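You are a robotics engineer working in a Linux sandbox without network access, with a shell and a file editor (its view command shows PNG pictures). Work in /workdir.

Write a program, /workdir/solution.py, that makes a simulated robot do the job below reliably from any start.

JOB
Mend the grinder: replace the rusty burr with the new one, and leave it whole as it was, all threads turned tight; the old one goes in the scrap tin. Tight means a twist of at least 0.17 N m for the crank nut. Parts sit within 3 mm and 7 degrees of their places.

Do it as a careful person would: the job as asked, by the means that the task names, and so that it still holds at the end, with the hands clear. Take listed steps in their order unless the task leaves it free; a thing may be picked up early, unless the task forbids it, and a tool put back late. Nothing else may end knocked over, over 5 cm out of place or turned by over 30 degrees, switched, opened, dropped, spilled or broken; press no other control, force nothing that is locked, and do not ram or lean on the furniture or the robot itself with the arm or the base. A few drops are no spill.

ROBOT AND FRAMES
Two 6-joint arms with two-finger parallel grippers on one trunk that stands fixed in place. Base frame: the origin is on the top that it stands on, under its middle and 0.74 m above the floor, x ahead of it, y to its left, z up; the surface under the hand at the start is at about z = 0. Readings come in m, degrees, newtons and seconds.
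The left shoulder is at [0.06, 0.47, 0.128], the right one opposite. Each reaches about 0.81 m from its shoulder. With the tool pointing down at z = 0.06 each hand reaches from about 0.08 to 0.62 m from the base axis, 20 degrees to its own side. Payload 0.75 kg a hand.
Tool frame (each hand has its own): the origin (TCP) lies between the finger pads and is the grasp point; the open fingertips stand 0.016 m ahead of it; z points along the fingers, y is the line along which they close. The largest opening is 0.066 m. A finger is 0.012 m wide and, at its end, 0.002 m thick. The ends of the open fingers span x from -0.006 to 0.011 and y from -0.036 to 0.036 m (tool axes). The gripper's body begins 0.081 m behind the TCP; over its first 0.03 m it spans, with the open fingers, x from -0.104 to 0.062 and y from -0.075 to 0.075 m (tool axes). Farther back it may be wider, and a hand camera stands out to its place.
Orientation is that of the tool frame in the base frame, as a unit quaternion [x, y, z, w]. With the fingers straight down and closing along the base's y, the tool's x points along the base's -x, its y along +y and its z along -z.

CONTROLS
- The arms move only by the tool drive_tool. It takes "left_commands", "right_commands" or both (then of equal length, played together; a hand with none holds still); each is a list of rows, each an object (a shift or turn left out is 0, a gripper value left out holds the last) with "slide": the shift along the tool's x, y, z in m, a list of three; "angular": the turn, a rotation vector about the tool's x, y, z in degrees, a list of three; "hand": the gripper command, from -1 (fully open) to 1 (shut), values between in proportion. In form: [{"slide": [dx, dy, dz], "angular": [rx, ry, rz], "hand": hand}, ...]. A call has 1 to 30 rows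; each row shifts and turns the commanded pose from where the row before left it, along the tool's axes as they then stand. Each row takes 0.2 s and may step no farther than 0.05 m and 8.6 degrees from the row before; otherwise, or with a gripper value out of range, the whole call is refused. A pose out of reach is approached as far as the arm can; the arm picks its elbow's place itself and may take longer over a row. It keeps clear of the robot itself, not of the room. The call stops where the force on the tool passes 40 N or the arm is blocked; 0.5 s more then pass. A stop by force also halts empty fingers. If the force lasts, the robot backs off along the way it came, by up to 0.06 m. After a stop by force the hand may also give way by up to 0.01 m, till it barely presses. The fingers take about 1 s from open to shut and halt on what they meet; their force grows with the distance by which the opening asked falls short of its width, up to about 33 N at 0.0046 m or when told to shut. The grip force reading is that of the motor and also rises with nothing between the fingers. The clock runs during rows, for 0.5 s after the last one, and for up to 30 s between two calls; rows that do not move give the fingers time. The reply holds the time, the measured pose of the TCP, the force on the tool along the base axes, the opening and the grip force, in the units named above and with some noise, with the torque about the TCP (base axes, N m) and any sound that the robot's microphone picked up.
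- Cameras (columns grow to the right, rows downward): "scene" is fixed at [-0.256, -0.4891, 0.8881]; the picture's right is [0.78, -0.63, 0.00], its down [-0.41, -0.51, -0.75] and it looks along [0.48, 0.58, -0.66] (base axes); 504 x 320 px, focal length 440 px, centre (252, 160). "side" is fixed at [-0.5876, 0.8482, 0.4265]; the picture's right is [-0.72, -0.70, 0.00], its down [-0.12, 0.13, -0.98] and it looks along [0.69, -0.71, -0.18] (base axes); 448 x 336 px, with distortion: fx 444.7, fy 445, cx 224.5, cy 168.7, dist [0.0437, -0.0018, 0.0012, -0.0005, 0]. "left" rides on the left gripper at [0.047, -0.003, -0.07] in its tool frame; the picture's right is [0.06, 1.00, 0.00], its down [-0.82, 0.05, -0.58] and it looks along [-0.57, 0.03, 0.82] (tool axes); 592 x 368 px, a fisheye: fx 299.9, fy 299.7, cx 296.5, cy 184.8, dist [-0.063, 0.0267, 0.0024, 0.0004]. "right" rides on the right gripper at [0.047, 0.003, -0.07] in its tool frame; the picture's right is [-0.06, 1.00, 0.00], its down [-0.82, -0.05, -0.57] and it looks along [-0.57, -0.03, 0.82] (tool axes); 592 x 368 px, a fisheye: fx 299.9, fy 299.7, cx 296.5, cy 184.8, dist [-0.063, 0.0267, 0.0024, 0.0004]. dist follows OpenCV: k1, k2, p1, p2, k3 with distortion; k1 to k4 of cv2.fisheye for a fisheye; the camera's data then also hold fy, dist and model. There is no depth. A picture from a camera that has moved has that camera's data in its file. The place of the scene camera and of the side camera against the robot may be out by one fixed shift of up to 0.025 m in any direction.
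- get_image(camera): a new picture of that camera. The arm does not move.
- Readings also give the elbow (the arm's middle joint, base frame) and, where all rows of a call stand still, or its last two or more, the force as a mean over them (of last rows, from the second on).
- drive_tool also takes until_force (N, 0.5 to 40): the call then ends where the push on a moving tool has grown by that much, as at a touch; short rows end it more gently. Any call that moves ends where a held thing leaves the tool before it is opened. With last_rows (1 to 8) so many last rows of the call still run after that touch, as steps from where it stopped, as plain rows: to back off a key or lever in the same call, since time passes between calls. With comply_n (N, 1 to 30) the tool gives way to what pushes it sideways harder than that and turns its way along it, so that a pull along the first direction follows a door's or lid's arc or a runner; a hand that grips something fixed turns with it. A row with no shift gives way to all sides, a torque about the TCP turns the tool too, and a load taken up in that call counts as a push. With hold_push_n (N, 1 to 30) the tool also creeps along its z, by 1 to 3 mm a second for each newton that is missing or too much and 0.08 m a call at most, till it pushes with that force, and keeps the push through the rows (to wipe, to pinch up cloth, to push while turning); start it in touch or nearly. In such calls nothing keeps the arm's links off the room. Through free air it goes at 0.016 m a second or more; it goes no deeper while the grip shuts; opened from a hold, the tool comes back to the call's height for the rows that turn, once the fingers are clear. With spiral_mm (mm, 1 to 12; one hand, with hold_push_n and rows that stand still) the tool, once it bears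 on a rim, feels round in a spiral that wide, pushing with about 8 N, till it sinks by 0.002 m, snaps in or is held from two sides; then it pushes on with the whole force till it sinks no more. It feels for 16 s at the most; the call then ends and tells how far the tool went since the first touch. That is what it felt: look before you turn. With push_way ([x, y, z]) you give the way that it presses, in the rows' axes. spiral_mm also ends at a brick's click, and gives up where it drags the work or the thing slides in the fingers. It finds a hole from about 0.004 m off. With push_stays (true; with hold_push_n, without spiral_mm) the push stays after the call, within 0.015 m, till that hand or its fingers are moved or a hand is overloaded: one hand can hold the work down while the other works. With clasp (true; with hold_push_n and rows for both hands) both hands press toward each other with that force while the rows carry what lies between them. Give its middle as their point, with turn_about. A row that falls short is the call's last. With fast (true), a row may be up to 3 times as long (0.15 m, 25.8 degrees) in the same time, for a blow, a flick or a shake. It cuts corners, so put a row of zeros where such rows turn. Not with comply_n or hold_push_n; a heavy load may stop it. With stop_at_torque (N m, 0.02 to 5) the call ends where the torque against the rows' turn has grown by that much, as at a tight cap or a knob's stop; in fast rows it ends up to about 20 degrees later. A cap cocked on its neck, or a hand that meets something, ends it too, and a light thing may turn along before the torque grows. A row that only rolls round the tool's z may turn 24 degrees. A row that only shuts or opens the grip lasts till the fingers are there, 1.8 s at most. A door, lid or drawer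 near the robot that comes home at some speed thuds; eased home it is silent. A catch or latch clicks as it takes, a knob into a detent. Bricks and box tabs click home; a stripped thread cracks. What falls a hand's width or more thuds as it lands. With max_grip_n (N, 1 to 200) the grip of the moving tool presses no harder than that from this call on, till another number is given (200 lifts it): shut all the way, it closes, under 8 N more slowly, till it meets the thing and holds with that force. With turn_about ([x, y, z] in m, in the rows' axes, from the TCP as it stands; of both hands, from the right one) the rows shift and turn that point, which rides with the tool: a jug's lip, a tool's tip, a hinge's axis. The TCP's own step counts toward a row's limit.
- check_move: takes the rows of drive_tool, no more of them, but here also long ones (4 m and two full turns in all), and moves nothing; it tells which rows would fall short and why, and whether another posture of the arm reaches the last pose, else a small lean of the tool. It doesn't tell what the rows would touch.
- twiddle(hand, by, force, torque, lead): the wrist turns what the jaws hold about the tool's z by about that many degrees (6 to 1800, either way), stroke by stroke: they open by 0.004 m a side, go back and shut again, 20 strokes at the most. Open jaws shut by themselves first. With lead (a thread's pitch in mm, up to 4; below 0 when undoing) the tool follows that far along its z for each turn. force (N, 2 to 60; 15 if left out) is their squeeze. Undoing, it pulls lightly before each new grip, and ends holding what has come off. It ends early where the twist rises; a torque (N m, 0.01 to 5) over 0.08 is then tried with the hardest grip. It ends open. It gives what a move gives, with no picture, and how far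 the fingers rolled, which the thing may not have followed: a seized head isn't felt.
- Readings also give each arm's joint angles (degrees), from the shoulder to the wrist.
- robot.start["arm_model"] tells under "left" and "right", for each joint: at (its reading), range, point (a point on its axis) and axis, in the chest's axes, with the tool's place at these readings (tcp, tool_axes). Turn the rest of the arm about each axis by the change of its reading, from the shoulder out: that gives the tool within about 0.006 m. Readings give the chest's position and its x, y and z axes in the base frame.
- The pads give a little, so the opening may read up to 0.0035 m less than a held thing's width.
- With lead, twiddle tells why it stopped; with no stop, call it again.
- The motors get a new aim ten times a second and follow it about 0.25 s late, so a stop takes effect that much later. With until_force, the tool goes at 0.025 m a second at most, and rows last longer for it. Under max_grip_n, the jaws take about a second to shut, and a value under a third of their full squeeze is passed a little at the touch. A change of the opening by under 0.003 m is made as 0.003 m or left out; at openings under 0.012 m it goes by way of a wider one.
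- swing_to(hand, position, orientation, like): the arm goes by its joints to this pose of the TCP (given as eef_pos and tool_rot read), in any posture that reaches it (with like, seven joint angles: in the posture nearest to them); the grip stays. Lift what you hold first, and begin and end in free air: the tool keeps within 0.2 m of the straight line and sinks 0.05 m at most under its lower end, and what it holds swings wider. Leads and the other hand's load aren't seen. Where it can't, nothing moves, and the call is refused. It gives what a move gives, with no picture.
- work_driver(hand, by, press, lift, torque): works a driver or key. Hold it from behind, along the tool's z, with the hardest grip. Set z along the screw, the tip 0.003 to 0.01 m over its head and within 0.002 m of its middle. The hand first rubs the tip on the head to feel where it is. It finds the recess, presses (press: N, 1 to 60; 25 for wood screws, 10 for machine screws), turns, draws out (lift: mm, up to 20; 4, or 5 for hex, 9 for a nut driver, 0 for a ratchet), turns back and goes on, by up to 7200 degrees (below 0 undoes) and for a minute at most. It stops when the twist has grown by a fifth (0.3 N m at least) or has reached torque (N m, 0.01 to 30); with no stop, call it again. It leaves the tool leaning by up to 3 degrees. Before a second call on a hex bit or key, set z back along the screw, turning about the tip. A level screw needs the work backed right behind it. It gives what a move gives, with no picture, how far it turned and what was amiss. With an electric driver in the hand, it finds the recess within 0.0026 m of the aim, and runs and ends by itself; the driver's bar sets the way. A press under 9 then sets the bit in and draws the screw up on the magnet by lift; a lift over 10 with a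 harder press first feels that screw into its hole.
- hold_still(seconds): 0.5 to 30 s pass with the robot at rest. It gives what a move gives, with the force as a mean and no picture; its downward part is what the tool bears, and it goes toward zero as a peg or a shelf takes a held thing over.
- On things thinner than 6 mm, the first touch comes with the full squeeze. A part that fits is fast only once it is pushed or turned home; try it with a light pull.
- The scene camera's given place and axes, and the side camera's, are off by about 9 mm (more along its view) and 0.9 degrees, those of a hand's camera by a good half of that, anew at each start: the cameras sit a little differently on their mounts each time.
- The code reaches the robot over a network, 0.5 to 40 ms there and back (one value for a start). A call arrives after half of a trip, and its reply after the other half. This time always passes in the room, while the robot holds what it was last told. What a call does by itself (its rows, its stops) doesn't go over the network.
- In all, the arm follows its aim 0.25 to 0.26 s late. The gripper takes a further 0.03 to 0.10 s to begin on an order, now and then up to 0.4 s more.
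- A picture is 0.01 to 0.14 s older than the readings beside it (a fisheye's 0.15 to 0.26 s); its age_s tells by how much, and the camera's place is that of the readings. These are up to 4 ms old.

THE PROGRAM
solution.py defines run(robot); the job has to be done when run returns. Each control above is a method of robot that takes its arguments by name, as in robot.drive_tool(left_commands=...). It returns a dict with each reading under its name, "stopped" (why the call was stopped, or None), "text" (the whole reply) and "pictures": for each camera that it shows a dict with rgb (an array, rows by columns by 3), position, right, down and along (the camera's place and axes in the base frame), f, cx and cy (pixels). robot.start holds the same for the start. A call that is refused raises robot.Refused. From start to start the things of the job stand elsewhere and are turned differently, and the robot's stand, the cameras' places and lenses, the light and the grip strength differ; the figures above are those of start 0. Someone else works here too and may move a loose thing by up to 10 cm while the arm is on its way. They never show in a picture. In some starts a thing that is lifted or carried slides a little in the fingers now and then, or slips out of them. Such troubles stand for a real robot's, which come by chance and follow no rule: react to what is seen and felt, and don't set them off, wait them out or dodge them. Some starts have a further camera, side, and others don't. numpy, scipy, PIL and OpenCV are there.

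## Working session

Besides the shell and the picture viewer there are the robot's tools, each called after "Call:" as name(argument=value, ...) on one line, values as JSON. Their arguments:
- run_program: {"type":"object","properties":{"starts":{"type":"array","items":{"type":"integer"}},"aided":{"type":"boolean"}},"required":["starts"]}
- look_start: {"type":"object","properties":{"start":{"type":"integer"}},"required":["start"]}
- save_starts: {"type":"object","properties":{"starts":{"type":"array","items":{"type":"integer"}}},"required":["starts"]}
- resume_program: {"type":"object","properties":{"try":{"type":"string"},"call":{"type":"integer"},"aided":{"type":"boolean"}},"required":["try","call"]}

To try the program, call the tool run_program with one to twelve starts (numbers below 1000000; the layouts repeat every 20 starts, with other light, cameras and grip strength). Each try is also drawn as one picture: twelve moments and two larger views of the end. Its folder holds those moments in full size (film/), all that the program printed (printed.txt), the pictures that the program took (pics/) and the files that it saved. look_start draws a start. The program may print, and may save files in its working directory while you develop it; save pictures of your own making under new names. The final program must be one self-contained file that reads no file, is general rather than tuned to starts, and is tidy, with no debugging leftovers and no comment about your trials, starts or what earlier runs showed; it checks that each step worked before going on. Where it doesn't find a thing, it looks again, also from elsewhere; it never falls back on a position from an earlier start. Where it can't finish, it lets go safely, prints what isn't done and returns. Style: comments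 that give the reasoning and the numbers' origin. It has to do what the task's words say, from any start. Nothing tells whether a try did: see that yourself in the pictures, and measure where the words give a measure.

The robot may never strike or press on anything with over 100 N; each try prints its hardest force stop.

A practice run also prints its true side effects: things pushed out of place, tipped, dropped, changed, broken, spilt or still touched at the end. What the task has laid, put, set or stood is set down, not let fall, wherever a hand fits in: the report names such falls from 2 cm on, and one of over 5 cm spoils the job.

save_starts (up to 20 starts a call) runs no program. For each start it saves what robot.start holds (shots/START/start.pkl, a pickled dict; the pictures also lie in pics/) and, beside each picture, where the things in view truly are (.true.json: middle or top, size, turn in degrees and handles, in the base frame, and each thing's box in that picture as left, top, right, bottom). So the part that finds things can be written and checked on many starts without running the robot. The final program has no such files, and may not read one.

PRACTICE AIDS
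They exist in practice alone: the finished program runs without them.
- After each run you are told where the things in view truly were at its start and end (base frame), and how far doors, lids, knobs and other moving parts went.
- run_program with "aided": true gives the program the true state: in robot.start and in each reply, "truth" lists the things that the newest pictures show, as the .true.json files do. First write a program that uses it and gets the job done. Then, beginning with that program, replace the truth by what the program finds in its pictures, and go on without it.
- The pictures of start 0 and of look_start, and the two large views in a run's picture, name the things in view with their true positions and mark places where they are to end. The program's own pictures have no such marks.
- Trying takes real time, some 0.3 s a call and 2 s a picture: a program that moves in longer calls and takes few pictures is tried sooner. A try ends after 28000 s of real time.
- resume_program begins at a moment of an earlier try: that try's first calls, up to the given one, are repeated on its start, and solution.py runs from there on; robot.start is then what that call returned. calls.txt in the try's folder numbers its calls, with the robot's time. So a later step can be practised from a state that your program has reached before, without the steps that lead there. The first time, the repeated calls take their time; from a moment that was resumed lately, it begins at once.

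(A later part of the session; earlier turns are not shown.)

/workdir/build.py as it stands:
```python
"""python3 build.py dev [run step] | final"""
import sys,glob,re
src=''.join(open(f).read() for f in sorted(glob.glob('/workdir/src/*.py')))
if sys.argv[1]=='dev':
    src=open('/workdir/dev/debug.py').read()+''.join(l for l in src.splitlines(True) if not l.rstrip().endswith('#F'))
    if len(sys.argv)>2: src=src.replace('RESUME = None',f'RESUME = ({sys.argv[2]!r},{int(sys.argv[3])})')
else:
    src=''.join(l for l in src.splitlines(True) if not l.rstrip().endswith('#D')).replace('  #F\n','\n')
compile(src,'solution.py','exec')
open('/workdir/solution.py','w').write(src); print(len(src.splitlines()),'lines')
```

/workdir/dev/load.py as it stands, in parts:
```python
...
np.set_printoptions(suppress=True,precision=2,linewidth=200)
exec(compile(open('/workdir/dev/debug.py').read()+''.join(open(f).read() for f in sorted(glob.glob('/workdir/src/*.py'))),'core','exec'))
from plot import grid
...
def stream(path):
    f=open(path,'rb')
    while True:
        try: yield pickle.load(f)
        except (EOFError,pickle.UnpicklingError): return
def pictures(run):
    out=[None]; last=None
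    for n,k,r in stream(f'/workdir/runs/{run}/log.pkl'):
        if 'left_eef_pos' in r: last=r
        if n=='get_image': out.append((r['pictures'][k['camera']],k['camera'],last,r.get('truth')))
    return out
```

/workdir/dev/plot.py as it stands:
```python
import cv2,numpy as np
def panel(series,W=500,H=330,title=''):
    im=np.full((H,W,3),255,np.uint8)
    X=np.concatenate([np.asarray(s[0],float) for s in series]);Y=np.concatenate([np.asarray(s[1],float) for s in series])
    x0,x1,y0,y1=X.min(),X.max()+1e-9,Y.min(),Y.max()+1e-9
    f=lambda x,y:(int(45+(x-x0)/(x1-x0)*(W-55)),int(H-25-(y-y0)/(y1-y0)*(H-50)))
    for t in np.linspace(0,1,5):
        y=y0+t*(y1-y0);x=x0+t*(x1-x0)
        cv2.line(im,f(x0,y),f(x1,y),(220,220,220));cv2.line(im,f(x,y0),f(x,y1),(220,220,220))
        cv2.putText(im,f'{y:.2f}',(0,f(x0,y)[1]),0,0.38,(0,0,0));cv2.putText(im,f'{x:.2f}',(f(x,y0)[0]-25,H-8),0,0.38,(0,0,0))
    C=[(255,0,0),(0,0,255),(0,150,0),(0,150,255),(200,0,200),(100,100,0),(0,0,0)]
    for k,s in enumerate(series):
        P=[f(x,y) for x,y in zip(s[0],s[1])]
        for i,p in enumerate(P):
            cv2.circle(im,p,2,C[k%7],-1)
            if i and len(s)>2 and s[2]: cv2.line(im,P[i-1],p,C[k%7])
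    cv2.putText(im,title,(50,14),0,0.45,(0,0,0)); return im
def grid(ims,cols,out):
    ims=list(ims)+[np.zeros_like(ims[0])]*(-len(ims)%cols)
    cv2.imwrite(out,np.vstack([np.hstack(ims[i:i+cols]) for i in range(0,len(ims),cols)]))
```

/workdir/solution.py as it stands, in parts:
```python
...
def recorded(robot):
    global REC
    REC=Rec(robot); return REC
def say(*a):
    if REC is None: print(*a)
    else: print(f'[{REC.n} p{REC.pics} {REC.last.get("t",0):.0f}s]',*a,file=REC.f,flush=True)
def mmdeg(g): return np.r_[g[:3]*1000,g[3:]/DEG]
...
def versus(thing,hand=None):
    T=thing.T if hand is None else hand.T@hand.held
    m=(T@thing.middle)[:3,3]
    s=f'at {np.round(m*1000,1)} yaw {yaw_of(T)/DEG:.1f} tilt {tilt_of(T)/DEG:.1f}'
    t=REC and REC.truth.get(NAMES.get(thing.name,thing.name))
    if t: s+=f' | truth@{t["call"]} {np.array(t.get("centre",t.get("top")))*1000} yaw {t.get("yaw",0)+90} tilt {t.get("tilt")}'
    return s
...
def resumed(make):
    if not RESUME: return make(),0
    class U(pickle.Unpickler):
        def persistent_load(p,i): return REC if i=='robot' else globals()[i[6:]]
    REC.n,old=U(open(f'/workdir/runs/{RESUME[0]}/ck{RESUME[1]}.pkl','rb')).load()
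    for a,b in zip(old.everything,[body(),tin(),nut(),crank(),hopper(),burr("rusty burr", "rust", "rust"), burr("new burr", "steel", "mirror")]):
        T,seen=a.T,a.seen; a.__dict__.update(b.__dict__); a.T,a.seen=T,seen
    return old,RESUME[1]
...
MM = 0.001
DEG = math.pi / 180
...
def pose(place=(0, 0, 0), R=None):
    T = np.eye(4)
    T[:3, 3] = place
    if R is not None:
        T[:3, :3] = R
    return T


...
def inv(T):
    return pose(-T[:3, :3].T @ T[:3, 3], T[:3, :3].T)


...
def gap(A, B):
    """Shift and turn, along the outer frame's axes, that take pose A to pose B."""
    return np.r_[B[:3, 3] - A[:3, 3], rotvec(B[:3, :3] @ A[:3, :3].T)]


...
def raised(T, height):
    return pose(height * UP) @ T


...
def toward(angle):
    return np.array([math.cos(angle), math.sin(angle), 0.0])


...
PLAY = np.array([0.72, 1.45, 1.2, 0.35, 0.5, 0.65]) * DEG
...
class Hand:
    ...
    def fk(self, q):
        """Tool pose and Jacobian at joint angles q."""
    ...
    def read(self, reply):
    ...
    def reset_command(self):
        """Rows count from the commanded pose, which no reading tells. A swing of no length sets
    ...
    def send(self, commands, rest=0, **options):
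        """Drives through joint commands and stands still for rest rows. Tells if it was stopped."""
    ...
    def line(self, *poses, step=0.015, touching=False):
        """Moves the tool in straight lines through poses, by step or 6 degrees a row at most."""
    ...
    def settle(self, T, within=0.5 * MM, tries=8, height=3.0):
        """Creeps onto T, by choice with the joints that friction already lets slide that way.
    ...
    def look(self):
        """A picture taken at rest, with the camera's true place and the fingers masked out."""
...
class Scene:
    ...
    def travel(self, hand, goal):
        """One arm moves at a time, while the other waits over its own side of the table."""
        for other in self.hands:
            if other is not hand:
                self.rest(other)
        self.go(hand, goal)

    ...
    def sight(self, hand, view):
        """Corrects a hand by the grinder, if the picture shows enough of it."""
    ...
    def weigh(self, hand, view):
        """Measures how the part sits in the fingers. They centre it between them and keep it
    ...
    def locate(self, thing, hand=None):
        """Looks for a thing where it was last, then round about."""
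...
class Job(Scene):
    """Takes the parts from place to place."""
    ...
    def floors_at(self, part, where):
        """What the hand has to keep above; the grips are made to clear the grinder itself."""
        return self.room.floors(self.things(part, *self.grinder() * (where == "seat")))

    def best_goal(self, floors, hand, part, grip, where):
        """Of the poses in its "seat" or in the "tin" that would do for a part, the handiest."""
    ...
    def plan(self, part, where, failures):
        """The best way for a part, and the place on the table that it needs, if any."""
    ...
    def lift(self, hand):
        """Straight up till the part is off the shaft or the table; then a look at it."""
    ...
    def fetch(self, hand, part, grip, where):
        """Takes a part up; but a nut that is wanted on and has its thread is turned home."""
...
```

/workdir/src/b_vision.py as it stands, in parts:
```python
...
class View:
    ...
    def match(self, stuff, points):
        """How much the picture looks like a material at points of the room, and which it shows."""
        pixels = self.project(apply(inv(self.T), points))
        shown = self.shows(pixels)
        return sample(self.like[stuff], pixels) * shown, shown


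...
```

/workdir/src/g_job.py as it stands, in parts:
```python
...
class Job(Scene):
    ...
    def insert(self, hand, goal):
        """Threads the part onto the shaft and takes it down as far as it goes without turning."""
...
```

```bash
cd /workdir && awk '/===== put the hopper back/{f=1} /===== put the crank back/{f=0} f' runs/026_start32/out.txt | grep -vE "known|blob|bite|stroke|checkpoint" | cut -c1-170 | head -100
```

```text
[254 p40 467s] ===== put the hopper back
[258 p41 477s]   note hopper at [ 532.4 -240.1   30.3] yaw -64.1 tilt 0.0 | truth@258 [ 535. -232.   31.] yaw -63.0 tilt 0
[258 p41 477s] plan hopper seat right 0.7 turn 90 lean 12 seat 0
[262 p42 482s]   note hopper at [ 532.3 -239.7   30.8] yaw -63.9 tilt 0.0 | truth@262 [ 535. -232.   31.] yaw -63.0 tilt 0
[265 p43 486s]   note hopper at [ 531.6 -239.7   30. ] yaw -63.8 tilt 0.0 | truth@265 [ 535. -232.   31.] yaw -63.0 tilt 0
[269 p43 491s]   at grip [ 0.47 -0.22 -0.09  0.07  0.13 -0.03]
[274 p44 495s]   weigh hopper [-0.22  0.02 -0.06  0.04 -0.32 -0.18] 0.82 234
[280 p45 510s]   weigh hopper [-0.02 -0.01  0.12  0.21 -0.11 -0.1 ] 0.68 192
[283 p45 513s]   over gate [-0.34  0.38 61.78  0.11  0.11  0.2 ] at [293.6  -2.8 199.8] yaw -0.3 tilt 0.2 | truth@283 [295.   1. 199.] yaw 0.0 tilt 1
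[284 p45 514s]     creep 59.8 [-0.13  0.97 58.67  0.11  0.11  0.22] [ 6.3 10.2  0.9]
[285 p45 514s]     creep 57.8 [ 0.71  0.32 56.94 -0.16 -0.04  0.1 ] [ 5.6 10.1 -0.4]
[286 p45 515s]     creep 55.8 [ 0.21 -0.29 52.98 -0.53  0.18  0.08] [ 8.2 12.6  1.1]
[287 p45 516s]     creep 53.8 [ 0.15 -0.41 54.14 -0.13 -0.06  0.2 ] [ 7.1 12.4  0.7]
[288 p45 517s]     creep 51.8 [ 0.45  0.38 53.96  0.08 -0.19  0.1 ] [ 7.4 10.7  1. ]
[289 p45 520s]     wiggle 0.8 0 [ 0.59  0.01 55.52  0.5  -0.17  0.16] [-4.3 -8.8 -6.3]
[290 p45 523s]     wiggle 0.8 3 [ 0.62 -0.44 55.96  0.24 -0.11  1.69] [ -6.2 -10.3  -8.3]
[291 p45 527s]     wiggle 0.8 -3 [ 2.24 -1.17 55.27  0.08 -0.42 -1.46] [ -5.6 -10.1  -7.9]
[292 p45 530s]     wiggle 1.6 0 [ 1.   -0.9  54.19  0.22  0.18  0.05] [-5.1 -9.8 -8.1]
[293 p45 533s]     wiggle 1.6 3 [ 0.72 -0.99 55.52  0.4  -0.11  3.24] [-5.8 -8.6 -7. ]
[294 p45 537s]     wiggle 1.6 -3 [ 2.56 -1.11 55.3   0.22 -0.43 -2.96] [-6.5 -9.2 -7.8]
[295 p45 540s]     wiggle 2.6 0 [ 2.88 -1.32 55.61  0.21  0.06  0.01] [ -5.6 -10.4  -8.5]
[296 p45 544s]     wiggle 2.6 3 [ 2.92 -0.56 55.29  0.37 -0.06  5.03] [ -6.7 -10.2  -7.9]
[297 p45 547s]     wiggle 2.6 -3 [ 2.95 -0.51 55.58  0.51 -0.18 -4.78] [ -6.4 -10.7  -7.6]
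[297 p45 547s] SETBACK the hopper does not go on
[301 p46 551s]   weigh hopper [-0.06  0.03 -0.18 -0.06  0.36 -0.01] 0.73 208
[305 p47 556s]   weigh hopper [ 0.11 -0.03  0.23  0.19 -0.4  -0.12] 0.65 185
[307 p47 558s]   over gate [-0.5  -0.08 60.31  0.15  0.05 -0.06] at [293.4  -3.3 198.3] yaw -0.6 tilt 0.2 | truth@307 [295.   1. 198.] yaw 0.0 tilt 1
[308 p47 559s]     creep 58.3 [ 0.31 -0.67 57.08 -0.17 -0.07 -0.35] [-0.7 -2.  -4.3]
[309 p47 560s]     creep 56.3 [ 0.21 -0.8  57.1  -0.21 -0.05 -0.34] [-0.3 -3.  -4.9]
[310 p47 561s]     creep 54.3 [ 1.51  0.56 57.28  0.17 -0.48  0.18] [ 1.1  3.3 -0.2]
[311 p47 561s]     creep 52.3 [ 0.51 -0.7  56.52 -0.26 -0.21  0.13] [ 0.4 -0.9 -0.6]
[312 p47 565s]     wiggle 0.8 0 [ 1.3  -0.85 56.47  0.49 -0.04  0.18] [-5.2 -9.7 -8. ]
[313 p47 568s]     wiggle 0.8 3 [ 2.27 -1.05 57.6   0.42 -0.35  1.48] [-3.7 -6.9 -6.1]
[314 p47 571s]     wiggle 0.8 -3 [ 1.89 -0.56 54.7   0.26 -0.25 -1.38] [-4.3 -6.4 -6. ]
[315 p47 575s]     wiggle 1.6 0 [ 1.67 -0.88 57.06  0.65 -0.06 -0.  ] [-3.6 -8.1 -6.5]
[316 p47 578s]     wiggle 1.6 3 [ 1.57 -0.86 58.64  0.5   0.04  3.13] [ -6.9 -10.5  -7.5]
[317 p47 582s]     wiggle 1.6 -3 [ 1.98 -1.13 58.46  0.25 -0.18 -3.05] [ -6.3 -10.2  -8.1]
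[318 p47 585s]     wiggle 2.6 0 [ 3.05 -0.5  58.65  0.49  0.01  0.06] [-5.8 -9.7 -8. ]
[319 p47 588s]     wiggle 2.6 3 [ 3.16 -0.58 57.57  0.46 -0.08  4.95] [ -5.8 -10.3  -8.2]
[320 p47 592s]     wiggle 2.6 -3 [ 4.3  -1.77 58.05  0.6  -0.15 -4.86] [ -6.6 -10.4  -8.6]
[320 p47 592s] SETBACK the hopper does not go on
[324 p48 596s]   weigh hopper [-0.12 -0.01 -0.34 -0.29  0.6   0.16] 0.76 213
[328 p49 609s]   weigh hopper [ 0.08  0.01  0.05 -0.04 -0.18  0.01] 0.84 238
[331 p49 613s]   down [ 2.35  1.63 -0.86  0.37 -0.46  0.08] 6 [1.5 0.4 6.7]
[337 p50 620s]   note hopper at [ 532.5 -239.    30.1] yaw -63.8 tilt 0.0 | truth@337 [ 535. -231.   31.] yaw -63.0 tilt 0
[337 p50 620s] plan hopper seat right 3.1 turn 90 lean 12 seat 0
[341 p51 624s]   note hopper at [ 532.8 -238.4   30.6] yaw -63.6 tilt 0.0 | truth@341 [ 535. -231.   31.] yaw -63.0 tilt 0
[344 p52 628s]   note hopper at [ 532.2 -238.7   30.2] yaw -63.8 tilt 0.0 | truth@344 [ 535. -231.   31.] yaw -63.0 tilt 0
[348 p52 632s]   at grip [-0.26  0.5  -0.4  -0.08  0.08 -0.05]
[353 p53 637s]   weigh hopper [-0.29  0.01  0.02 -0.03 -0.25 -0.13] 0.83 235
[359 p54 652s]   weigh hopper [ 0.06 -0.02  0.26  0.23 -0.45 -0.27] 0.69 194
[362 p54 655s]   over gate [ 0.2  -0.29 59.98  0.34 -0.03 -0.38] at [294.2  -3.4 198. ] yaw -0.9 tilt 0.3 | truth@362 [295.   0. 198.] yaw -1.0 tilt 1
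[363 p54 656s]     creep 58.0 [-1.27  0.01 62.66  0.57  0.16  0.24] [-5.6 -9.9 -6.8]
[364 p54 659s]     wiggle 0.8 0 [ 2.22 -1.15 59.7   0.1  -0.42 -0.25] [-3.8 -6.8 -7.5]
[367 p54 662s]     creep 42.9 [-1.17 -1.93 44.64 -0.27  0.46  0.06] [-0.4 -0.8 -3.2]
[368 p54 663s]     creep 40.9 [ 0.91  0.57 44.59  0.34 -0.23 -0.03] [1.  2.1 0. ]
[369 p54 666s]     wiggle 0.8 0 [ 1.21 -0.09 44.39  0.36 -0.14 -0.02] [-3.2 -3.9 -4.5]
[370 p54 670s]     wiggle 0.8 3 [ 0.45 -0.52 43.15  0.25  0.04  1.73] [-5.1 -7.2 -6.8]
[371 p54 673s]     wiggle 0.8 -3 [ 2.32 -1.24 44.08  0.15 -0.41 -1.5 ] [-4.2 -4.6 -6.4]
[372 p54 676s]     wiggle 1.6 0 [ 1.12 -1.7  46.51  0.25 -0.14  0.16] [ -6.2 -10.2  -7.4]
[373 p54 680s]     wiggle 1.6 3 [ 0.79 -1.25 45.55  0.31 -0.16  3.03] [-6.1 -9.1 -6. ]
[374 p54 683s]     wiggle 1.6 -3 [ 1.4  -1.74 46.38  0.36 -0.41 -2.98] [ -5.8 -10.4  -7.4]
[375 p54 687s]     wiggle 2.6 0 [ 2.56 -1.35 46.21  0.39 -0.34  0.16] [ -6.9 -10.3  -7.1]
[376 p54 690s]     wiggle 2.6 3 [ 2.53 -1.27 46.12  0.43 -0.23  4.97] [ -6.8 -10.1  -7.3]
[377 p54 694s]     wiggle 2.6 -3 [ 2.21 -1.71 46.07  0.49 -0.1  -4.83] [ -5.9 -10.   -7.1]
[377 p54 694s] SETBACK the hopper does not go on
[381 p55 698s]   weigh hopper [-0.07  0.01 -0.23 -0.09  0.43  0.14] 0.73 207
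[385 p56 703s]   weigh hopper [ 0.02 -0.03  0.07 -0.03 -0.1  -0.1 ] 0.69 193
[386 p56 705s]   over gate [ 0.16 -0.14 60.86 -0.06 -0.13  0.42] at [294.2  -3.4 198.9] yaw -0.1 tilt 0.1 | truth@386 [295.   1. 199.] yaw 0.0 tilt 0
[387 p56 705s]     creep 58.9 [ 0.71  0.41 58.02 -0.02 -0.19  0.37] [ 7.2 12.9  1. ]
[388 p56 706s]     creep 56.9 [ 0.13 -0.84 56.6  -0.41  0.14 -0.13] [ 7.8 12.6  1.7]
[389 p56 707s]     creep 54.9 [ 0.1  -0.07 56.23 -0.18  0.16 -0.13] [-0.4  0.8 -3.4]
[390 p56 708s]     creep 52.9 [ 0.42  0.35 53.55 -0.14  0.23 -0.19] [1.9 4.4 0. ]
[391 p56 708s]     creep 50.9 [-0.5  -1.63 51.94 -0.8   0.56 -0.44] [-3.  -3.6 -3.9]
[394 p56 711s]     creep 44.1 [ 0.74  0.04 44.85  0.02 -0.11 -0.06] [ 7.2 13.1  0.5]
[395 p56 712s]     creep 42.1 [ 0.82  0.24 43.4   0.08 -0.14 -0.08] [ 7.8 12.1  1.1]
[396 p56 712s]     creep 40.1 [ 0.94 -0.08 40.98 -0.09 -0.13 -0.1 ] [ 3.3  5.6 -0.4]
[397 p56 713s]     creep 38.1 [-0.35  0.52 37.78 -0.18 -0.06  0.03] [ 3.3  5.4 -0.3]
[398 p56 714s]     creep 36.1 [-0.55 -0.62 36.63 -0.51  0.06  0.07] [-1.3  0.5 -3.5]
[400 p56 716s]     creep 15.8 [-0.1   0.35 16.8  -0.18 -0.04  0.03] [ 5.3 10.5  0.5]
[401 p56 717s]     creep 13.8 [ 0.03  0.47 12.87 -0.11 -0.    0.13] [ 5.  11.3 -0.4]
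[402 p56 718s]     creep 11.8 [ 0.05  0.46 11.87 -0.1   0.01  0.11] [ 5.1 12.1 -1.1]
[403 p56 718s]     creep 9.8 [ 0.03 -0.1  10.   -0.18  0.13  0.05] [ 5.3 11.6 -0.3]
[404 p56 719s]     creep 7.8 [ 0.05 -0.22  5.92 -0.17  0.16 -0.03] [ 6.8 12.  -0.7]
[405 p56 720s]     creep 3.9 [ 0.18 -0.09  6.01 -0.13  0.09 -0.03] [ 4.   8.1 -2.4]
[406 p56 721s]     creep 1.9 [ 0.26  0.16  3.5  -0.03  0.07 -0.09] [ 5.3  9.8 -1.5]
[407 p56 721s]     creep -0.1 [ 0.03 -0.07  0.61 -0.01  0.07 -0.17] [ 6.  10.7  0.3]
[408 p56 722s]     creep -2.1 [-0.06 -0.19  0.49  0.28 -0.08 -0.2 ] [ 5.1 10.2  0.7]
[409 p56 723s]     creep -4.1 [-0.06 -0.07  0.24  0.69 -0.24 -0.1 ] [2.4 4.  4. ]
[409 p56 723s]   home [-0.06 -0.07  0.24  0.69 -0.24 -0.1 ] at [294.   -3.  138.2] yaw -0.6 tilt 0.7 | truth@409 [295.   0. 138.] yaw 0.0 tilt 0
[415 p57 729s]   calibrate right [ 0.72  0.06  1.28  0.19 -0.08 -0.11] 0.86 73
[415 p57 729s]   mounted hopper [-0.28  0.65  0.04  0.71  0.04 -0.73] 0.94 at [293.7  -3.  138. ] yaw -1.2 tilt 0.7 | truth@415 [295.   0. 138.] yaw 0.0 tilt 0
```

```bash
cd /workdir && grep -n "checkpoint" runs/026_start34/out.txt runs/026_start32/out.txt runs/026_start27/out.txt | cut -c1-100; cat > dev/exp_spiral.py <<'EOF'


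def run(robot):
    robot = recorded(robot)
    job, first = resumed(lambda: Job(robot))
    part = job.nut
    job.locate(part)
    way, _ = job.plan(part, "seat", Counter())
    hand = way.hand
    job.fetch(hand, part, way.grip, "seat")
    job.lift(hand)
    goal = job.best_goal(job.floors_at(part, "seat"), hand, part, hand.grip, "seat")[1]
    for k, (r, a) in enumerate([(0, 0), (1.5, 0), (1.5, 120), (1.5, 240), (3, 60), (3, 180), (3, 300), (2, 30), (2, 210)]):
        T = goal @ inv(hand.held)
        job.travel(hand, raised(T, part.clear + 8 * MM))
        view = hand.look(); job.sight(hand, view); job.weigh(hand, view)
        T = goal @ inv(hand.held)
        hand.settle(pose(r * MM * toward(a * DEG)) @ raised(T, part.gates[0] + 4 * MM), within=0.5 * MM)
        say("TRY", r, a, mmdeg(gap(T, hand.T)), versus(part, hand))
        t0 = robot.last["t"]
        reply = robot.drive_tool(**{hand.side + "_commands": [{}] * 5}, hold_push_n=4, spiral_mm=5)
        hand.read(reply)
        say("  ->", mmdeg(gap(T, hand.T)), hand.force, round(reply["t"] - t0, 1), versus(part, hand))
        say("  text", reply["text"][:400].replace("\n", " | "))
        hand.reset_command()
        hand.line(raised(hand.T, 0.012), step=0.004, touching=True)
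EOF
python3 build.py dev 026_start34 8 && cat dev/exp_spiral.py >> solution.py
```

```text
runs/026_start34/out.txt:4:[2 p0 2s] checkpoint 0 call 2
runs/026_start34/out.txt:52:[34 p10 62s] checkpoint 1 call 34
runs/026_start34/out.txt:85:[133 p16 266s] checkpoint 2 call 133
runs/026_start34/out.txt:97:[166 p22 307s] checkpoint 3 call 166
runs/026_start34/out.txt:109:[197 p28 354s] checkpoint 4 call 197
runs/026_start34/out.txt:127:[228 p34 405s] checkpoint 5 call 228
runs/026_start34/out.txt:161:[268 p40 474s] checkpoint 6 call 268
runs/026_start34/out.txt:197:[319 p46 537s] checkpoint 7 call 319
runs/026_start34/out.txt:231:[370 p52 596s] checkpoint 8 call 370
runs/026_start34/out.txt:325:[549 p67 934s] checkpoint 9 call 549
runs/026_start32/out.txt:4:[2 p0 2s] checkpoint 0 call 2
runs/026_start32/out.txt:46:[34 p10 62s] checkpoint 1 call 34
runs/026_start32/out.txt:76:[120 p16 252s] checkpoint 2 call 120
runs/026_start32/out.txt:88:[150 p22 295s] checkpoint 3 call 150
runs/026_start32/out.txt:100:[179 p28 342s] checkpoint 4 call 179
runs/026_start32/out.txt:118:[208 p34 389s] checkpoint 5 call 208
runs/026_start32/out.txt:148:[254 p40 467s] checkpoint 6 call 254
runs/026_start32/out.txt:247:[415 p57 729s] checkpoint 7 call 415
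runs/026_start32/out.txt:277:[464 p63 787s] checkpoint 8 call 464
runs/026_start32/out.txt:322:[562 p69 1008s] checkpoint 9 call 562
runs/026_start27/out.txt:4:[2 p0 2s] checkpoint 0 call 2
runs/026_start27/out.txt:52:[33 p10 55s] checkpoint 1 call 33
runs/026_start27/out.txt:82:[106 p16 239s] checkpoint 2 call 106
runs/026_start27/out.txt:94:[136 p22 282s] checkpoint 3 call 136
runs/026_start27/out.txt:106:[168 p28 332s] checkpoint 4 call 168
runs/026_start27/out.txt:123:[198 p34 380s] checkpoint 5 call 198
runs/026_start27/out.txt:149:[246 p40 448s] checkpoint 6 call 246
runs/026_start27/out.txt:186:[303 p46 518s] checkpoint 7 call 303
runs/026_start27/out.txt:239:[387 p54 636s] checkpoint 8 call 387
runs/026_start27/out.txt:282:[509 p60 848s] checkpoint 9 call 509
2020 lines
```

Call:
resume_program(try="026_start34", call=370, aided=true)

```text
start 34: the program ran to its end; ended at 767 s after 96 calls; force stops 0; side effects: spice nut is still touched; picture: runs/027_start34/film.png
truly, at the start (base frame, m): new burr middle [0.19, 0.18, 0.011], turned -51.0 degrees; grinder hopper middle [0.295, 0.05, 0.138], turned -90.0 degrees; grinder crank middle [0.295, 0.008, 0.189], turned -90.0 degrees; crank nut middle [0.295, 0.05, 0.188], turned -90.0 degrees; rusty burr middle [0.295, 0.05, 0.108], turned -90.0 degrees; scrap tin top [0.231, -0.226, 0.004], turned -70.0 degrees; grinder drawer middle [0.277, 0.05, 0.028], slid to 0.0 (shut 0.0, open 0.065); scrap tin middle [0.231, -0.226, 0.013], turned -70.0 degrees
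truly, at the end (base frame, m): new burr middle [0.295, 0.05, 0.108], turned -90.0 degrees; grinder hopper middle [0.296, 0.05, 0.138], turned -89.0 degrees; grinder crank middle [0.295, 0.007, 0.187], turned -90.0 degrees; crank nut middle [0.299, 0.038, 0.204], turned -82.0 degrees; rusty burr middle [0.229, -0.225, 0.015], turned -120.0 degrees; scrap tin top [0.231, -0.226, 0.004], turned -70.0 degrees; grinder drawer middle [0.277, 0.05, 0.028], slid to 0.0 (shut 0.0, open 0.065); scrap tin middle [0.231, -0.226, 0.013], turned -70.0 degrees; leaflet middle [0.641, 0.026, 0.133], turned -89.0 degrees
truly, parts that move: grinder drawer slides from 0 (shut) to 65 (open) mm: 0 at the start, 0 to 0 on the way, 0 at the end
```

```bash
cd /workdir && grep -E "TRY|->|text|weigh" runs/027_start34/out.txt | cut -c1-420
```

```text
[388 p4 617s]   weigh crank nut [ 0.82 -0.05 -1.07  0.11  2.19  0.03] 0.92 65
[392 p5 627s]   weigh crank nut [ 0.2  -0.04 -0.21  0.    0.46  0.02] 1.0 72
[396 p5 630s] TRY 0 0 [-0.33 -0.15 17.06  0.26 -0.1  -0.  ] at [291.7  49.8 205.1] yaw -0.3 tilt 0.3 | truth@396 [296.  49. 204.] yaw 28.0 tilt 3
[397 p5 634s]   -> [-1.43  1.34  7.22 -0.84 -0.14 -0.04] [-0.4 -0.7  0. ] 4.8 at [290.6  51.1 195.2] yaw -0.3 tilt 0.9 | truth@397 [295.  50. 194.] yaw 28.0 tilt 0
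[397 p5 634s]   text t: 634.5 | left_eef_pos: [0.2932, 0.0507, 0.2062] | left_tool_rot: [0.499, 0.865, -0.036, 0.012] | left_wrist_force: [-0.4, -0.7, 0.0] | left_mean force: [1.91, -4.44, 5.43] | left_ft_torque: [0.07, -0.06, 0.04] | left_gripper_width: 0.0238 | left_gripper_force: 32.8 | left_joint angles: [59.7, 22.4, 0.0, 63.3, 2.9, 91.1, -0.2] | left_elbow: [0.1449, 0.324, 0.3829] | right_eef_pos: [0.2878, -0.46
[402 p6 640s]   weigh crank nut [ 0.26  0.03 -0.11 -0.21  2.38  0.07] 0.99 71
[404 p6 641s] TRY 1.5 0 [ 1.38 -0.71 18.07  0.48  0.1   0.02] at [293.4  49.2 206.1] yaw -0.3 tilt 0.5 | truth@404 [298.  48. 205.] yaw 28.0 tilt 2
[405 p6 653s]   -> [-2.03  1.68  7.61 -1.21 -0.95  0.52] [-0.3 -0.4  1. ] 11.8 at [290.2  51.4 195.6] yaw 0.2 tilt 1.5 | truth@405 [295.  50. 194.] yaw 27.0 tilt 0
[405 p6 653s]   text t: 652.9 | left_eef_pos: [0.2928, 0.0513, 0.2063] | left_tool_rot: [0.493, 0.868, -0.047, 0.035] | left_wrist_force: [-0.3, -0.4, 1.0] | left_mean force: [1.79, -3.15, 6.66] | left_ft_torque: [0.14, -0.06, 0.0] | left_gripper_width: 0.0238 | left_gripper_force: 33.1 | left_joint angles: [59.8, 19.9, 0.0, 67.3, 2.6, 86.6, 0.6] | left_elbow: [0.139, 0.333, 0.39] | right_eef_pos: [0.2877, -0.4688, 0
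[410 p7 658s]   weigh crank nut [-0.03 -0.   -0.04  0.1   2.59 -0.08] 0.99 71
[412 p7 660s] TRY 1.5 120 [-0.75  1.39 18.73  0.5   0.49 -0.13] at [291.2  51.3 206.7] yaw -0.4 tilt 0.7 | truth@412 [296.  50. 206.] yaw 27.0 tilt 2
[413 p7 667s]   -> [-1.15  0.12  8.79 -0.76  0.1  -0.13] [-0.3 -1.   1.4] 7.1 at [290.9  49.9 196.8] yaw -0.4 tilt 0.8 | truth@413 [296.  49. 197.] yaw 24.0 tilt 13
[413 p7 667s]   text t: 666.6 | left_eef_pos: [0.2938, 0.05, 0.2077] | left_tool_rot: [0.497, 0.864, -0.059, 0.045] | left_wrist_force: [-0.3, -1.0, 1.4] | left_mean force: [-0.42, -0.62, 6.23] | left_ft_torque: [0.07, -0.03, 0.01] | left_gripper_width: 0.0238 | left_gripper_force: 32.9 | left_joint angles: [59.5, 18.9, 0.0, 68.6, 3.4, 84.7, -0.4] | left_elbow: [0.1379, 0.338, 0.392] | right_eef_pos: [0.2878, -0.4688
[418 p8 671s]   weigh crank nut [-0.77  0.11  1.77 -0.29  9.7   0.32] 0.86 61
[425 p8 676s] TRY 1.5 240 [-0.89 -2.02 19.43  0.62  0.37  0.06] at [291.1  48.  207.4] yaw -0.2 tilt 0.7 | truth@425 [295.  48. 208.] yaw 25.0 tilt 5
[426 p8 688s]   -> [  5.2  -16.17  -4.73  -1.41  -0.65  -0.32] [ 1.3 -4.   2.3] 11.5 at [297.3  33.4 183.4] yaw -0.6 tilt 1.6 | truth@426 [302.  34. 185.] yaw 13.0 tilt 41
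[426 p8 688s]   text t: 688.0 | left_eef_pos: [0.3, 0.0364, 0.1952] | left_tool_rot: [0.487, 0.858, -0.102, 0.125] | left_wrist_force: [1.3, -4.0, 2.3] | left_mean force: [0.2, 0.17, 5.75] | left_ft_torque: [0.14, 0.01, 0.02] | left_gripper_width: 0.0231 | left_gripper_force: 33.1 | left_joint angles: [59.9, 14.6, 0.0, 79.0, 3.2, 68.1, 0.0] | left_elbow: [0.1269, 0.355, 0.4031] | right_eef_pos: [0.2878, -0.4688, 0.32
[434 p9 696s] TRY 3 60 [ 2.01  1.92 18.72 -0.29  0.01 -0.01] at [294.   51.7 206.7] yaw -0.3 tilt 0.3 | truth@434 [298.  52. 209.] yaw 13.0 tilt 43
[435 p9 703s]   -> [ 10.31 -14.39  -5.14  -2.89  -1.08   0.08] [0.7 0.7 2.1] 7.3 at [302.6  35.  183.1] yaw -0.2 tilt 3.1 | truth@435 [307.  36. 185.] yaw 13.0 tilt 40
[435 p9 703s]   text t: 703.0 | left_eef_pos: [0.3051, 0.0383, 0.1947] | left_tool_rot: [0.483, 0.858, -0.111, 0.133] | left_wrist_force: [0.7, 0.7, 2.1] | left_mean force: [-0.08, -0.28, 4.5] | left_ft_torque: [0.12, 0.07, 0.03] | left_gripper_width: 0.0231 | left_gripper_force: 33.2 | left_joint angles: [59.1, 14.0, 0.0, 80.3, 3.7, 66.2, -0.6] | left_elbow: [0.127, 0.358, 0.4051] | right_eef_pos: [0.2878, -0.4688, 
[441 p10 709s] TRY 3 180 [-2.75 -0.35 17.36 -0.16 -0.37 -0.13] at [289.3  49.5 205.4] yaw -0.4 tilt 0.4 | truth@441 [293.  50. 208.] yaw 13.0 tilt 43
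[442 p10 716s]   -> [ -0.08 -11.92   3.27  -2.11  -1.26  -0.59] [ 1.9 -2.8  3.7] 7.2 at [292.2  37.6 191.4] yaw -0.9 tilt 2.5 | truth@442 [296.  38. 193.] yaw 12.0 tilt 44
[442 p10 716s]   text t: 716.4 | left_eef_pos: [0.2943, 0.0403, 0.2031] | left_tool_rot: [0.49, 0.856, -0.104, 0.129] | left_wrist_force: [1.9, -2.8, 3.7] | left_mean force: [1.32, -1.67, 5.27] | left_ft_torque: [0.17, 0.0, 0.04] | left_gripper_width: 0.0231 | left_gripper_force: 33.1 | left_joint angles: [60.3, 13.0, 0.0, 80.0, 3.0, 68.3, 0.0] | left_elbow: [0.1219, 0.3609, 0.4069] | right_eef_pos: [0.2878, -0.4688,
[449 p11 723s] TRY 3 300 [ 1.19 -2.71 16.66 -0.47 -0.12  0.19] at [293.3  47.1 204.7] yaw -0.1 tilt 0.5 | truth@449 [298.  47. 207.] yaw 12.0 tilt 46
[450 p11 743s]   -> [  3.45 -21.12  -6.57  -1.63   0.28   0.94] [-5.6  6.9  6.2] 19.3 at [295.5  28.5 181.5] yaw 0.6 tilt 1.7 | truth@450 [301.  29. 183.] yaw 12.0 tilt 45
[450 p11 743s]   text t: 742.6 | left_eef_pos: [0.2983, 0.0311, 0.1931] | left_tool_rot: [0.478, 0.864, -0.105, 0.115] | left_wrist_force: [-5.6, 6.9, 6.2] | left_mean force: [-0.88, 1.79, 6.5] | left_ft_torque: [-0.05, 0.01, 0.02] | left_gripper_width: 0.0231 | left_gripper_force: 33.3 | left_joint angles: [60.1, 15.9, 0.0, 77.4, 3.7, 69.1, 1.4] | left_elbow: [0.129, 0.3488, 0.3999] | right_eef_pos: [0.2878, -0.4688
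[456 p12 749s] TRY 2 30 [ 1.52  0.71 18.5  -0.15 -0.16 -0.03] at [293.6  50.5 206.5] yaw -0.3 tilt 0.2 | truth@456 [298.  50. 209.] yaw 11.0 tilt 46
[457 p12 754s]   -> [ 6.72 -8.36  3.82 -1.32 -0.84 -0.12] [ 1.9 -2.8  1.5] 5.2 at [298.9  41.3 191.9] yaw -0.4 tilt 1.6 | truth@457 [304.  41. 194.] yaw 9.0 tilt 50
[457 p12 754s]   text t: 754.2 | left_eef_pos: [0.3014, 0.0437, 0.2036] | left_tool_rot: [0.488, 0.859, -0.1, 0.121] | left_wrist_force: [1.9, -2.8, 1.5] | left_mean force: [-0.02, -1.18, 5.23] | left_ft_torque: [0.11, 0.03, 0.03] | left_gripper_width: 0.0231 | left_gripper_force: 32.9 | left_joint angles: [59.3, 13.7, 0.0, 78.6, 3.2, 70.0, -0.6] | left_elbow: [0.126, 0.3591, 0.405] | right_eef_pos: [0.2878, -0.4688,
[463 p13 760s] TRY 2 210 [-1.32 -1.   17.38 -0.11  0.22  0.17] at [290.7  48.9 205.4] yaw -0.1 tilt 0.2 | truth@463 [295.  48. 208.] yaw 8.0 tilt 52
[464 p13 765s]   -> [  2.48 -10.76   2.85  -2.38  -0.97  -0.07] [ 1.8 -3.2  0.6] 4.7 at [294.7  38.7 191. ] yaw -0.4 tilt 2.6 | truth@464 [300.  38. 194.] yaw 9.0 tilt 49
[464 p13 765s]   text t: 765.1 | left_eef_pos: [0.2975, 0.0412, 0.2029] | left_tool_rot: [0.486, 0.858, -0.106, 0.127] | left_wrist_force: [1.8, -3.2, 0.6] | left_mean force: [2.01, -2.63, 4.19] | left_ft_torque: [0.13, 0.02, 0.02] | left_gripper_width: 0.0231 | left_gripper_force: 32.7 | left_joint angles: [59.7, 13.2, 0.0, 79.7, 3.5, 68.4, 0.0] | left_elbow: [0.124, 0.3611, 0.4067] | right_eef_pos: [0.2878, -0.4688
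```

```bash
cd /workdir && cat > dev/exp_creep.py <<'EOF'


def run(robot):
    robot = recorded(robot)
    job, first = resumed(lambda: Job(robot))
    part = {6: job.hopper, 8: job.nut, 7: job.crank}[first]
    job.locate(part)
    way, _ = job.plan(part, "seat", Counter())
    hand = way.hand
    job.fetch(hand, part, way.grip, "seat")
    job.lift(hand)
    goal = job.best_goal(job.floors_at(part, "seat"), hand, part, hand.grip, "seat")[1]
    T = raised(goal @ inv(hand.held), part.clear + 6 * MM)
    job.travel(hand, raised(T, 0.02))
    def show(tag, q0, c0):
        say(tag, "err", mmdeg(gap(T, hand.T))[:5], "dc", (hand.command - c0)[:5] / DEG, "dq", (hand.q - q0)[:5] / DEG, "lag", (hand.command - hand.q)[:5] / DEG, hand.force)
    for size in (2, 1):
        hand.line(raised(T, 0.026), step=0.005)
        hand.line(raised(T, 0.02), step=0.005)
        say("sag", hand.sag / DEG)
        J = hand.fk(hand.q + hand.offset)[1]
        down = np.linalg.solve(J, [0, 0, -size * MM, 0, 0, 0])
        say("down", down / DEG, "lever", np.linalg.norm(J[:3], axis=0))
        for i in range(14):
            q0, c0 = hand.q.copy(), hand.command.copy()
            hand.send([hand.command + down]); show("open", q0, c0)
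            if hand.T[2, 3] < T[2, 3]: break
    for j in (0, 1, 2, 3, 4):
        hand.line(raised(T, 0.026), step=0.005)
        for sign in (1, -1):
            for i in range(9):
                q0, c0 = hand.q.copy(), hand.command.copy()
                hand.send([hand.command + np.eye(6)[j] * sign * PLAY[j] / 5]); 
                say("joint", j, "dq", round((hand.q - q0)[j] / DEG, 2), "lag", round((hand.command - hand.q)[j] / DEG, 2))
EOF
python3 build.py dev 026_start32 6 && cat dev/exp_creep.py >> solution.py
```

```text
2020 lines
```

Call:
resume_program(try="026_start32", call=254, aided=true)

```text
start 32: the program ran to its end; ended at 608 s after 143 calls; force stops 0; side effects: spice hopper is still touched; picture: runs/028_start32/film.png
truly, at the start (base frame, m): new burr middle [0.205, 0.163, 0.011], turned -80.0 degrees; grinder hopper middle [0.295, 0.0, 0.138], turned -90.0 degrees; grinder crank middle [0.295, -0.042, 0.189], turned -90.0 degrees; crank nut middle [0.295, 0.0, 0.188], turned -90.0 degrees; rusty burr middle [0.295, 0.0, 0.108], turned -90.0 degrees; scrap tin top [0.24, -0.174, 0.004], turned -77.0 degrees; grinder drawer middle [0.277, 0.0, 0.028], slid to 0.0 (shut 0.0, open 0.065); scrap tin middle [0.24, -0.174, 0.013], turned -77.0 degrees; leaflet middle [0.555, 0.119, 0.133], turned -99.0 degrees
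truly, at the end (base frame, m): new burr middle [0.295, 0.001, 0.108], turned -89.0 degrees; grinder hopper middle [0.297, 0.002, 0.26], turned -91.0 degrees; grinder crank middle [0.095, -0.198, 0.02], turned -95.0 degrees; crank nut middle [0.394, -0.195, 0.007], turned -69.0 degrees; rusty burr middle [0.241, -0.173, 0.015], turned -120.0 degrees; scrap tin top [0.24, -0.174, 0.004], turned -77.0 degrees; grinder drawer middle [0.277, 0.0, 0.028], slid to 0.0 (shut 0.0, open 0.065); scrap tin middle [0.24, -0.174, 0.013], turned -77.0 degrees; leaflet middle [0.555, 0.119, 0.133], turned -99.0 degrees
truly, parts that move: grinder drawer slides from 0 (shut) to 65 (open) mm: 0 at the start, 0 to 0 on the way, 0 at the end
```

```bash
cd /workdir && grep -E "open|sag|down" runs/028_start32/out.txt | cut -d']' -f2- | cut -c1-220; for j in 0 1 2 3 4; do echo joint $j; grep "joint $j" runs/028_start32/out.txt | awk '{printf "%s/%s ",$7,$9}'; echo; done
```

```text
 sag [-0.16 -0.95 -2.49  0.21  0.91 -0.06]
 down [ 0.   -0.49  1.32 -0.02 -0.82  0.09] lever [0.52 0.54 0.31 0.19 0.2  0.  ]
 open err [-0.35  1.89 13.42 -0.14  0.22] dc [ 0.   -0.49  1.32 -0.02 -0.82] dq [ 0.01 -0.44  1.23  0.   -0.71] lag [ 0.08 -1.64 -2.33  0.25  0.96] [ 8.6 15.7  4.7]
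 open err [ 0.05  2.63 10.94 -0.15  0.25] dc [ 0.   -0.49  1.32 -0.02 -0.82] dq [-0.   -0.11  0.71 -0.01 -0.58] lag [ 0.08 -2.02 -1.72  0.24  0.73] [ 9.5 15.9  4.1]
 open err [-0.63  1.87  9.43 -0.17  0.3 ] dc [ 0.   -0.49  1.32 -0.02 -0.82] dq [ 0.01 -0.71  1.57  0.01 -0.83] lag [ 0.07 -1.81 -1.98  0.21  0.74] [ 8.7 14.5  4. ]
 open err [-0.63  1.94  6.74 -0.16  0.29] dc [ 0.   -0.49  1.32 -0.02 -0.82] dq [-0.   -0.47  1.4  -0.01 -0.92] lag [ 0.07 -1.84 -2.05  0.19  0.84] [ 7.8 15.   4.4]
 open err [-0.31  2.19  4.68 -0.17  0.23] dc [ 0.   -0.49  1.32 -0.02 -0.82] dq [ 0.01 -0.22  0.8  -0.09 -0.6 ] lag [ 0.06 -2.11 -1.54  0.25  0.62] [ 9.1 15.7  4.4]
 open err [-0.76  1.77  3.1  -0.15  0.24] dc [ 0.   -0.49  1.32 -0.02 -0.82] dq [ 0.02 -0.52  1.24 -0.01 -0.74] lag [ 0.04 -2.09 -1.46  0.23  0.54] [ 7.9 14.6  3.9]
 open err [-1.25  0.94  0.97 -0.14  0.23] dc [ 0.   -0.49  1.32 -0.02 -0.82] dq [-0.01 -0.68  1.63  0.   -0.94] lag [ 0.05 -1.9  -1.77  0.2   0.66] [ 8.9 15.5  4. ]
 open err [-1.35  0.63 -1.54 -0.19  0.25] dc [ 0.   -0.49  1.32 -0.02 -0.82] dq [-0.01 -0.38  1.16 -0.01 -0.72] lag [ 0.05 -2.01 -1.61  0.19  0.56] [ 8.1 14.   3.3]
 sag [-0.16 -0.59 -3.32  0.21  1.37 -0.05]
 down [ 0.   -0.26  0.67 -0.01 -0.42  0.04] lever [0.52 0.54 0.31 0.19 0.2  0.  ]
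 open err [ 1.89  0.96 14.99 -0.26  0.05] dc [ 0.   -0.26  0.67 -0.01 -0.42] dq [-0.02 -0.08  0.34 -0.01 -0.34] lag [-0.36 -1.48 -2.7   0.14  1.23] [ 8.3 16.5  4.1]
 open err [ 1.97  0.91 14.97 -0.25  0.05] dc [ 0.   -0.26  0.67 -0.01 -0.42] dq [-0.01 -0.03  0.06  0.   -0.04] lag [-0.35 -1.71 -2.08  0.13  0.86] [ 8.4 15.7  4.6]
 open err [ 1.61  0.46 13.15 -0.36  0.11] dc [ 0.   -0.26  0.67 -0.01 -0.42] dq [ 0.01 -0.47  1.22 -0.01 -0.61] lag [-0.35 -1.49 -2.63  0.12  1.05] [ 7.4 15.3  4.6]
 open err [ 1.99  0.93 11.64 -0.34  0.11] dc [ 0.   -0.26  0.67 -0.01 -0.42] dq [-0.01 -0.09  0.49 -0.01 -0.42] lag [-0.34 -1.65 -2.44  0.12  1.05] [ 8.7 16.1  5.1]
 open err [ 2.42  1.2  10.55 -0.31  0.12] dc [ 0.   -0.26  0.67 -0.01 -0.42] dq [-0.03 -0.05  0.33  0.01 -0.29] lag [-0.31 -1.86 -2.09  0.09  0.93] [ 8.  15.8  4.3]
 open err [ 2.08  0.59  9.29 -0.39  0.1 ] dc [ 0.   -0.26  0.67 -0.01 -0.42] dq [ 0.02 -0.48  1.1  -0.07 -0.56] lag [-0.33 -1.64 -2.52  0.15  1.07] [ 8.5 16.4  3.9]
 open err [ 2.09  0.5   9.3  -0.37  0.09] dc [ 0.   -0.26  0.67 -0.01 -0.42] dq [-0.   -0.07  0.13 -0.   -0.08] lag [-0.32 -1.82 -1.97  0.14  0.73] [ 6.8 12.4  2.3]
 open err [ 2.32  0.79  7.85 -0.39  0.09] dc [ 0.   -0.26  0.67 -0.01 -0.42] dq [-0.   -0.09  0.45 -0.03 -0.35] lag [-0.32 -1.99 -1.75  0.16  0.66] [ 8.7 16.9  5.2]
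 open err [ 2.2   1.    6.6  -0.36  0.09] dc [ 0.   -0.26  0.67 -0.01 -0.42] dq [ 0.01 -0.22  0.65  0.02 -0.45] lag [-0.33 -2.03 -1.72  0.12  0.7 ] [ 7.8 15.2  4.1]
 open err [ 2.66  1.07  5.77 -0.31  0.06] dc [ 0.   -0.26  0.67 -0.01 -0.42] dq [-0.04 -0.11  0.38 -0.01 -0.31] lag [-0.29 -2.17 -1.42  0.12  0.59] [ 8.5 15.9  5. ]
 open err [ 2.24  0.24  4.46 -0.38  0.1 ] dc [ 0.   -0.26  0.67 -0.01 -0.42] dq [-0.   -0.49  1.13 -0.01 -0.55] lag [-0.29 -1.93 -1.87  0.12  0.73] [ 8.1 16.8  3.2]
 open err [ 2.78 -0.62  4.25 -0.58 -0.11] dc [ 0.   -0.26  0.67 -0.01 -0.42] dq [ 0.01 -0.14  0.26 -0.3  -0.06] lag [-0.3  -2.05 -1.46  0.41  0.37] [ 4.   7.2 -1.2]
 open err [ 3.37 -0.55  2.78 -0.74 -0.23] dc [ 0.   -0.26  0.67 -0.01 -0.42] dq [ 0.02  0.03  0.22 -0.2  -0.17] lag [-0.32 -2.34 -1.01  0.6   0.12] [ 8.2 15.6  3.3]
 open err [ 3.33 -0.82  1.49 -0.71 -0.22] dc [ 0.   -0.26  0.67 -0.01 -0.42] dq [-0.01 -0.35  0.88 -0.01 -0.56] lag [-0.31 -2.25 -1.21  0.6   0.26] [ 8.4 15.4  4.7]
joint 0
0.16/0.04 0.17/0.01 -0.0/0.16 0.05/0.25 0.09/0.31 0.38/0.07 0.03/0.18 0.11/0.21 0.14/0.22 0.0/0.07 -0.0/-0.08 0.03/-0.25 -0.0/-0.39 -0.01/-0.53 -0.26/-0.41 -0.03/-0.53 -0.19/-0.48 -0.08/-0.55 
joint 1
0.39/-0.31 0.14/-0.15 0.49/-0.36 -0.04/-0.03 0.39/-0.13 0.49/-0.34 0.02/-0.07 1.02/-0.8 0.01/-0.52 0.48/-1.29 0.47/-2.05 -0.81/-1.53 -0.19/-1.63 -0.23/-1.69 -0.55/-1.43 -0.2/-1.52 -0.6/-1.21 0.06/-1.56 
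joint 2
0.69/-1.99 1.51/-3.26 1.08/-4.1 -1.07/-2.79 0.8/-3.35 0.69/-3.79 0.11/-3.67 -0.26/-3.17 -0.26/-2.67 -0.77/-2.14 1.9/-4.27 -1.52/-3.0 -1.8/-1.43 0.31/-1.98 0.9/-3.12 -1.92/-1.44 0.12/-1.8 0.5/-2.54 
joint 3
0.02/0.55 0.2/0.42 0.01/0.48 -0.0/0.55 0.0/0.62 0.26/0.43 -0.01/0.51 -0.0/0.58 0.0/0.65 0.0/0.58 0.01/0.51 0.0/0.44 0.0/0.37 0.02/0.27 -0.0/0.21 0.0/0.14 -0.0/0.07 -0.3/0.3 
joint 4
0.0/0.96 -0.47/1.54 -0.22/1.86 -0.0/1.96 1.94/0.12 -0.42/0.64 -0.18/0.92 -0.3/1.31 -0.02/1.43 -0.0/1.33 0.01/1.22 0.27/0.85 0.03/0.73 -0.02/0.65 0.11/0.44 -0.05/0.39 0.0/0.29 -1.49/1.69 
```

```bash
cd /workdir && python3 - <<'EOF'
import sys,re; sys.path.insert(0,'/workdir/dev')
from load import *
from collections import Counter
for run in ['028_start32']+[r.split('/')[-1] for r in sorted(glob.glob('runs/026_*'))]:
    C=Counter(); ex=[]; mn={'left':99,'right':99}
    for i,(n,k,r) in enumerate(stream(f'runs/{run}/log.pkl')):
        for s in mn:
            if s+'_joint angles' in r: mn[s]=min(mn[s],r[s+'_joint angles'][3])
        for l in r.get('text','').split('\n'):
            if not re.match(r'(t|left_|right_|chest|truth)[\w ]*:',l):
                key=re.sub(r'[-\d.]+','#',l)[:150]; C[key]+=1
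                if 'short' in l or 'reach' in l: ex.append((i,l[:200],[r[s+'_joint angles'][3] for s in mn]))
    print(run,mn,len(ex),ex[:3])
    if run=='028_start32': print(C.most_common(8))
EOF
```

```text
028_start32 {'left': 67.8, 'right': 21.5} 0 []
[("right joints allow a turn about the tool's z of: [#, #]", 134), ('taken', 5), ("left joints allow a turn about the tool's z of: [#, #]", 1)]
026_start25 {'left': 52.7, 'right': 43.1} 0 []
026_start26 {'left': 47.9, 'right': 41.8} 23 [(220, "left hand out of reach, approached as far as the arm can: row 4 (row 4: the arm would meet the robot's body; short by 0.004 m and 0.0 degrees)", [143.3, 96.9]), (223, "left hand out of reach, approached as far as the arm can: row 1 (row 1: the arm would meet the robot's body; short by 0.009 m and 2.0 degrees)", [143.4, 96.9]), (224, "left hand out of reach, approached as far as the arm can: row 4 (row 4: the arm would meet the robot's body; short by 0.006 m and 0.0 degrees)", [143.8, 96.9])]
026_start27 {'left': 40.4, 'right': 42.7} 0 []
026_start28 {'left': 39.8, 'right': 57.8} 0 []
026_start29 {'left': 36.6, 'right': 39.2} 0 []
026_start30 {'left': 36.4, 'right': 40.5} 0 []
026_start31 {'left': 45.5, 'right': 48.5} 1 [(416, 'left hand out of reach, approached as far as the arm can: row 16 (row 16: joint 5 at its end (1 is at the shoulder); short by 0.004 m and 3.0 degrees)', [60.2, 95.1])]
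026_start32 {'left': 35.3, 'right': 23.7} 0 []
026_start33 {'left': 53.0, 'right': 40.4} 0 []
026_start34 {'left': 41.2, 'right': 39.0} 0 []
026_start35 {'left': 43.1, 'right': 46.7} 0 []
026_start36 {'left': 51.2, 'right': 40.7} 0 []
```

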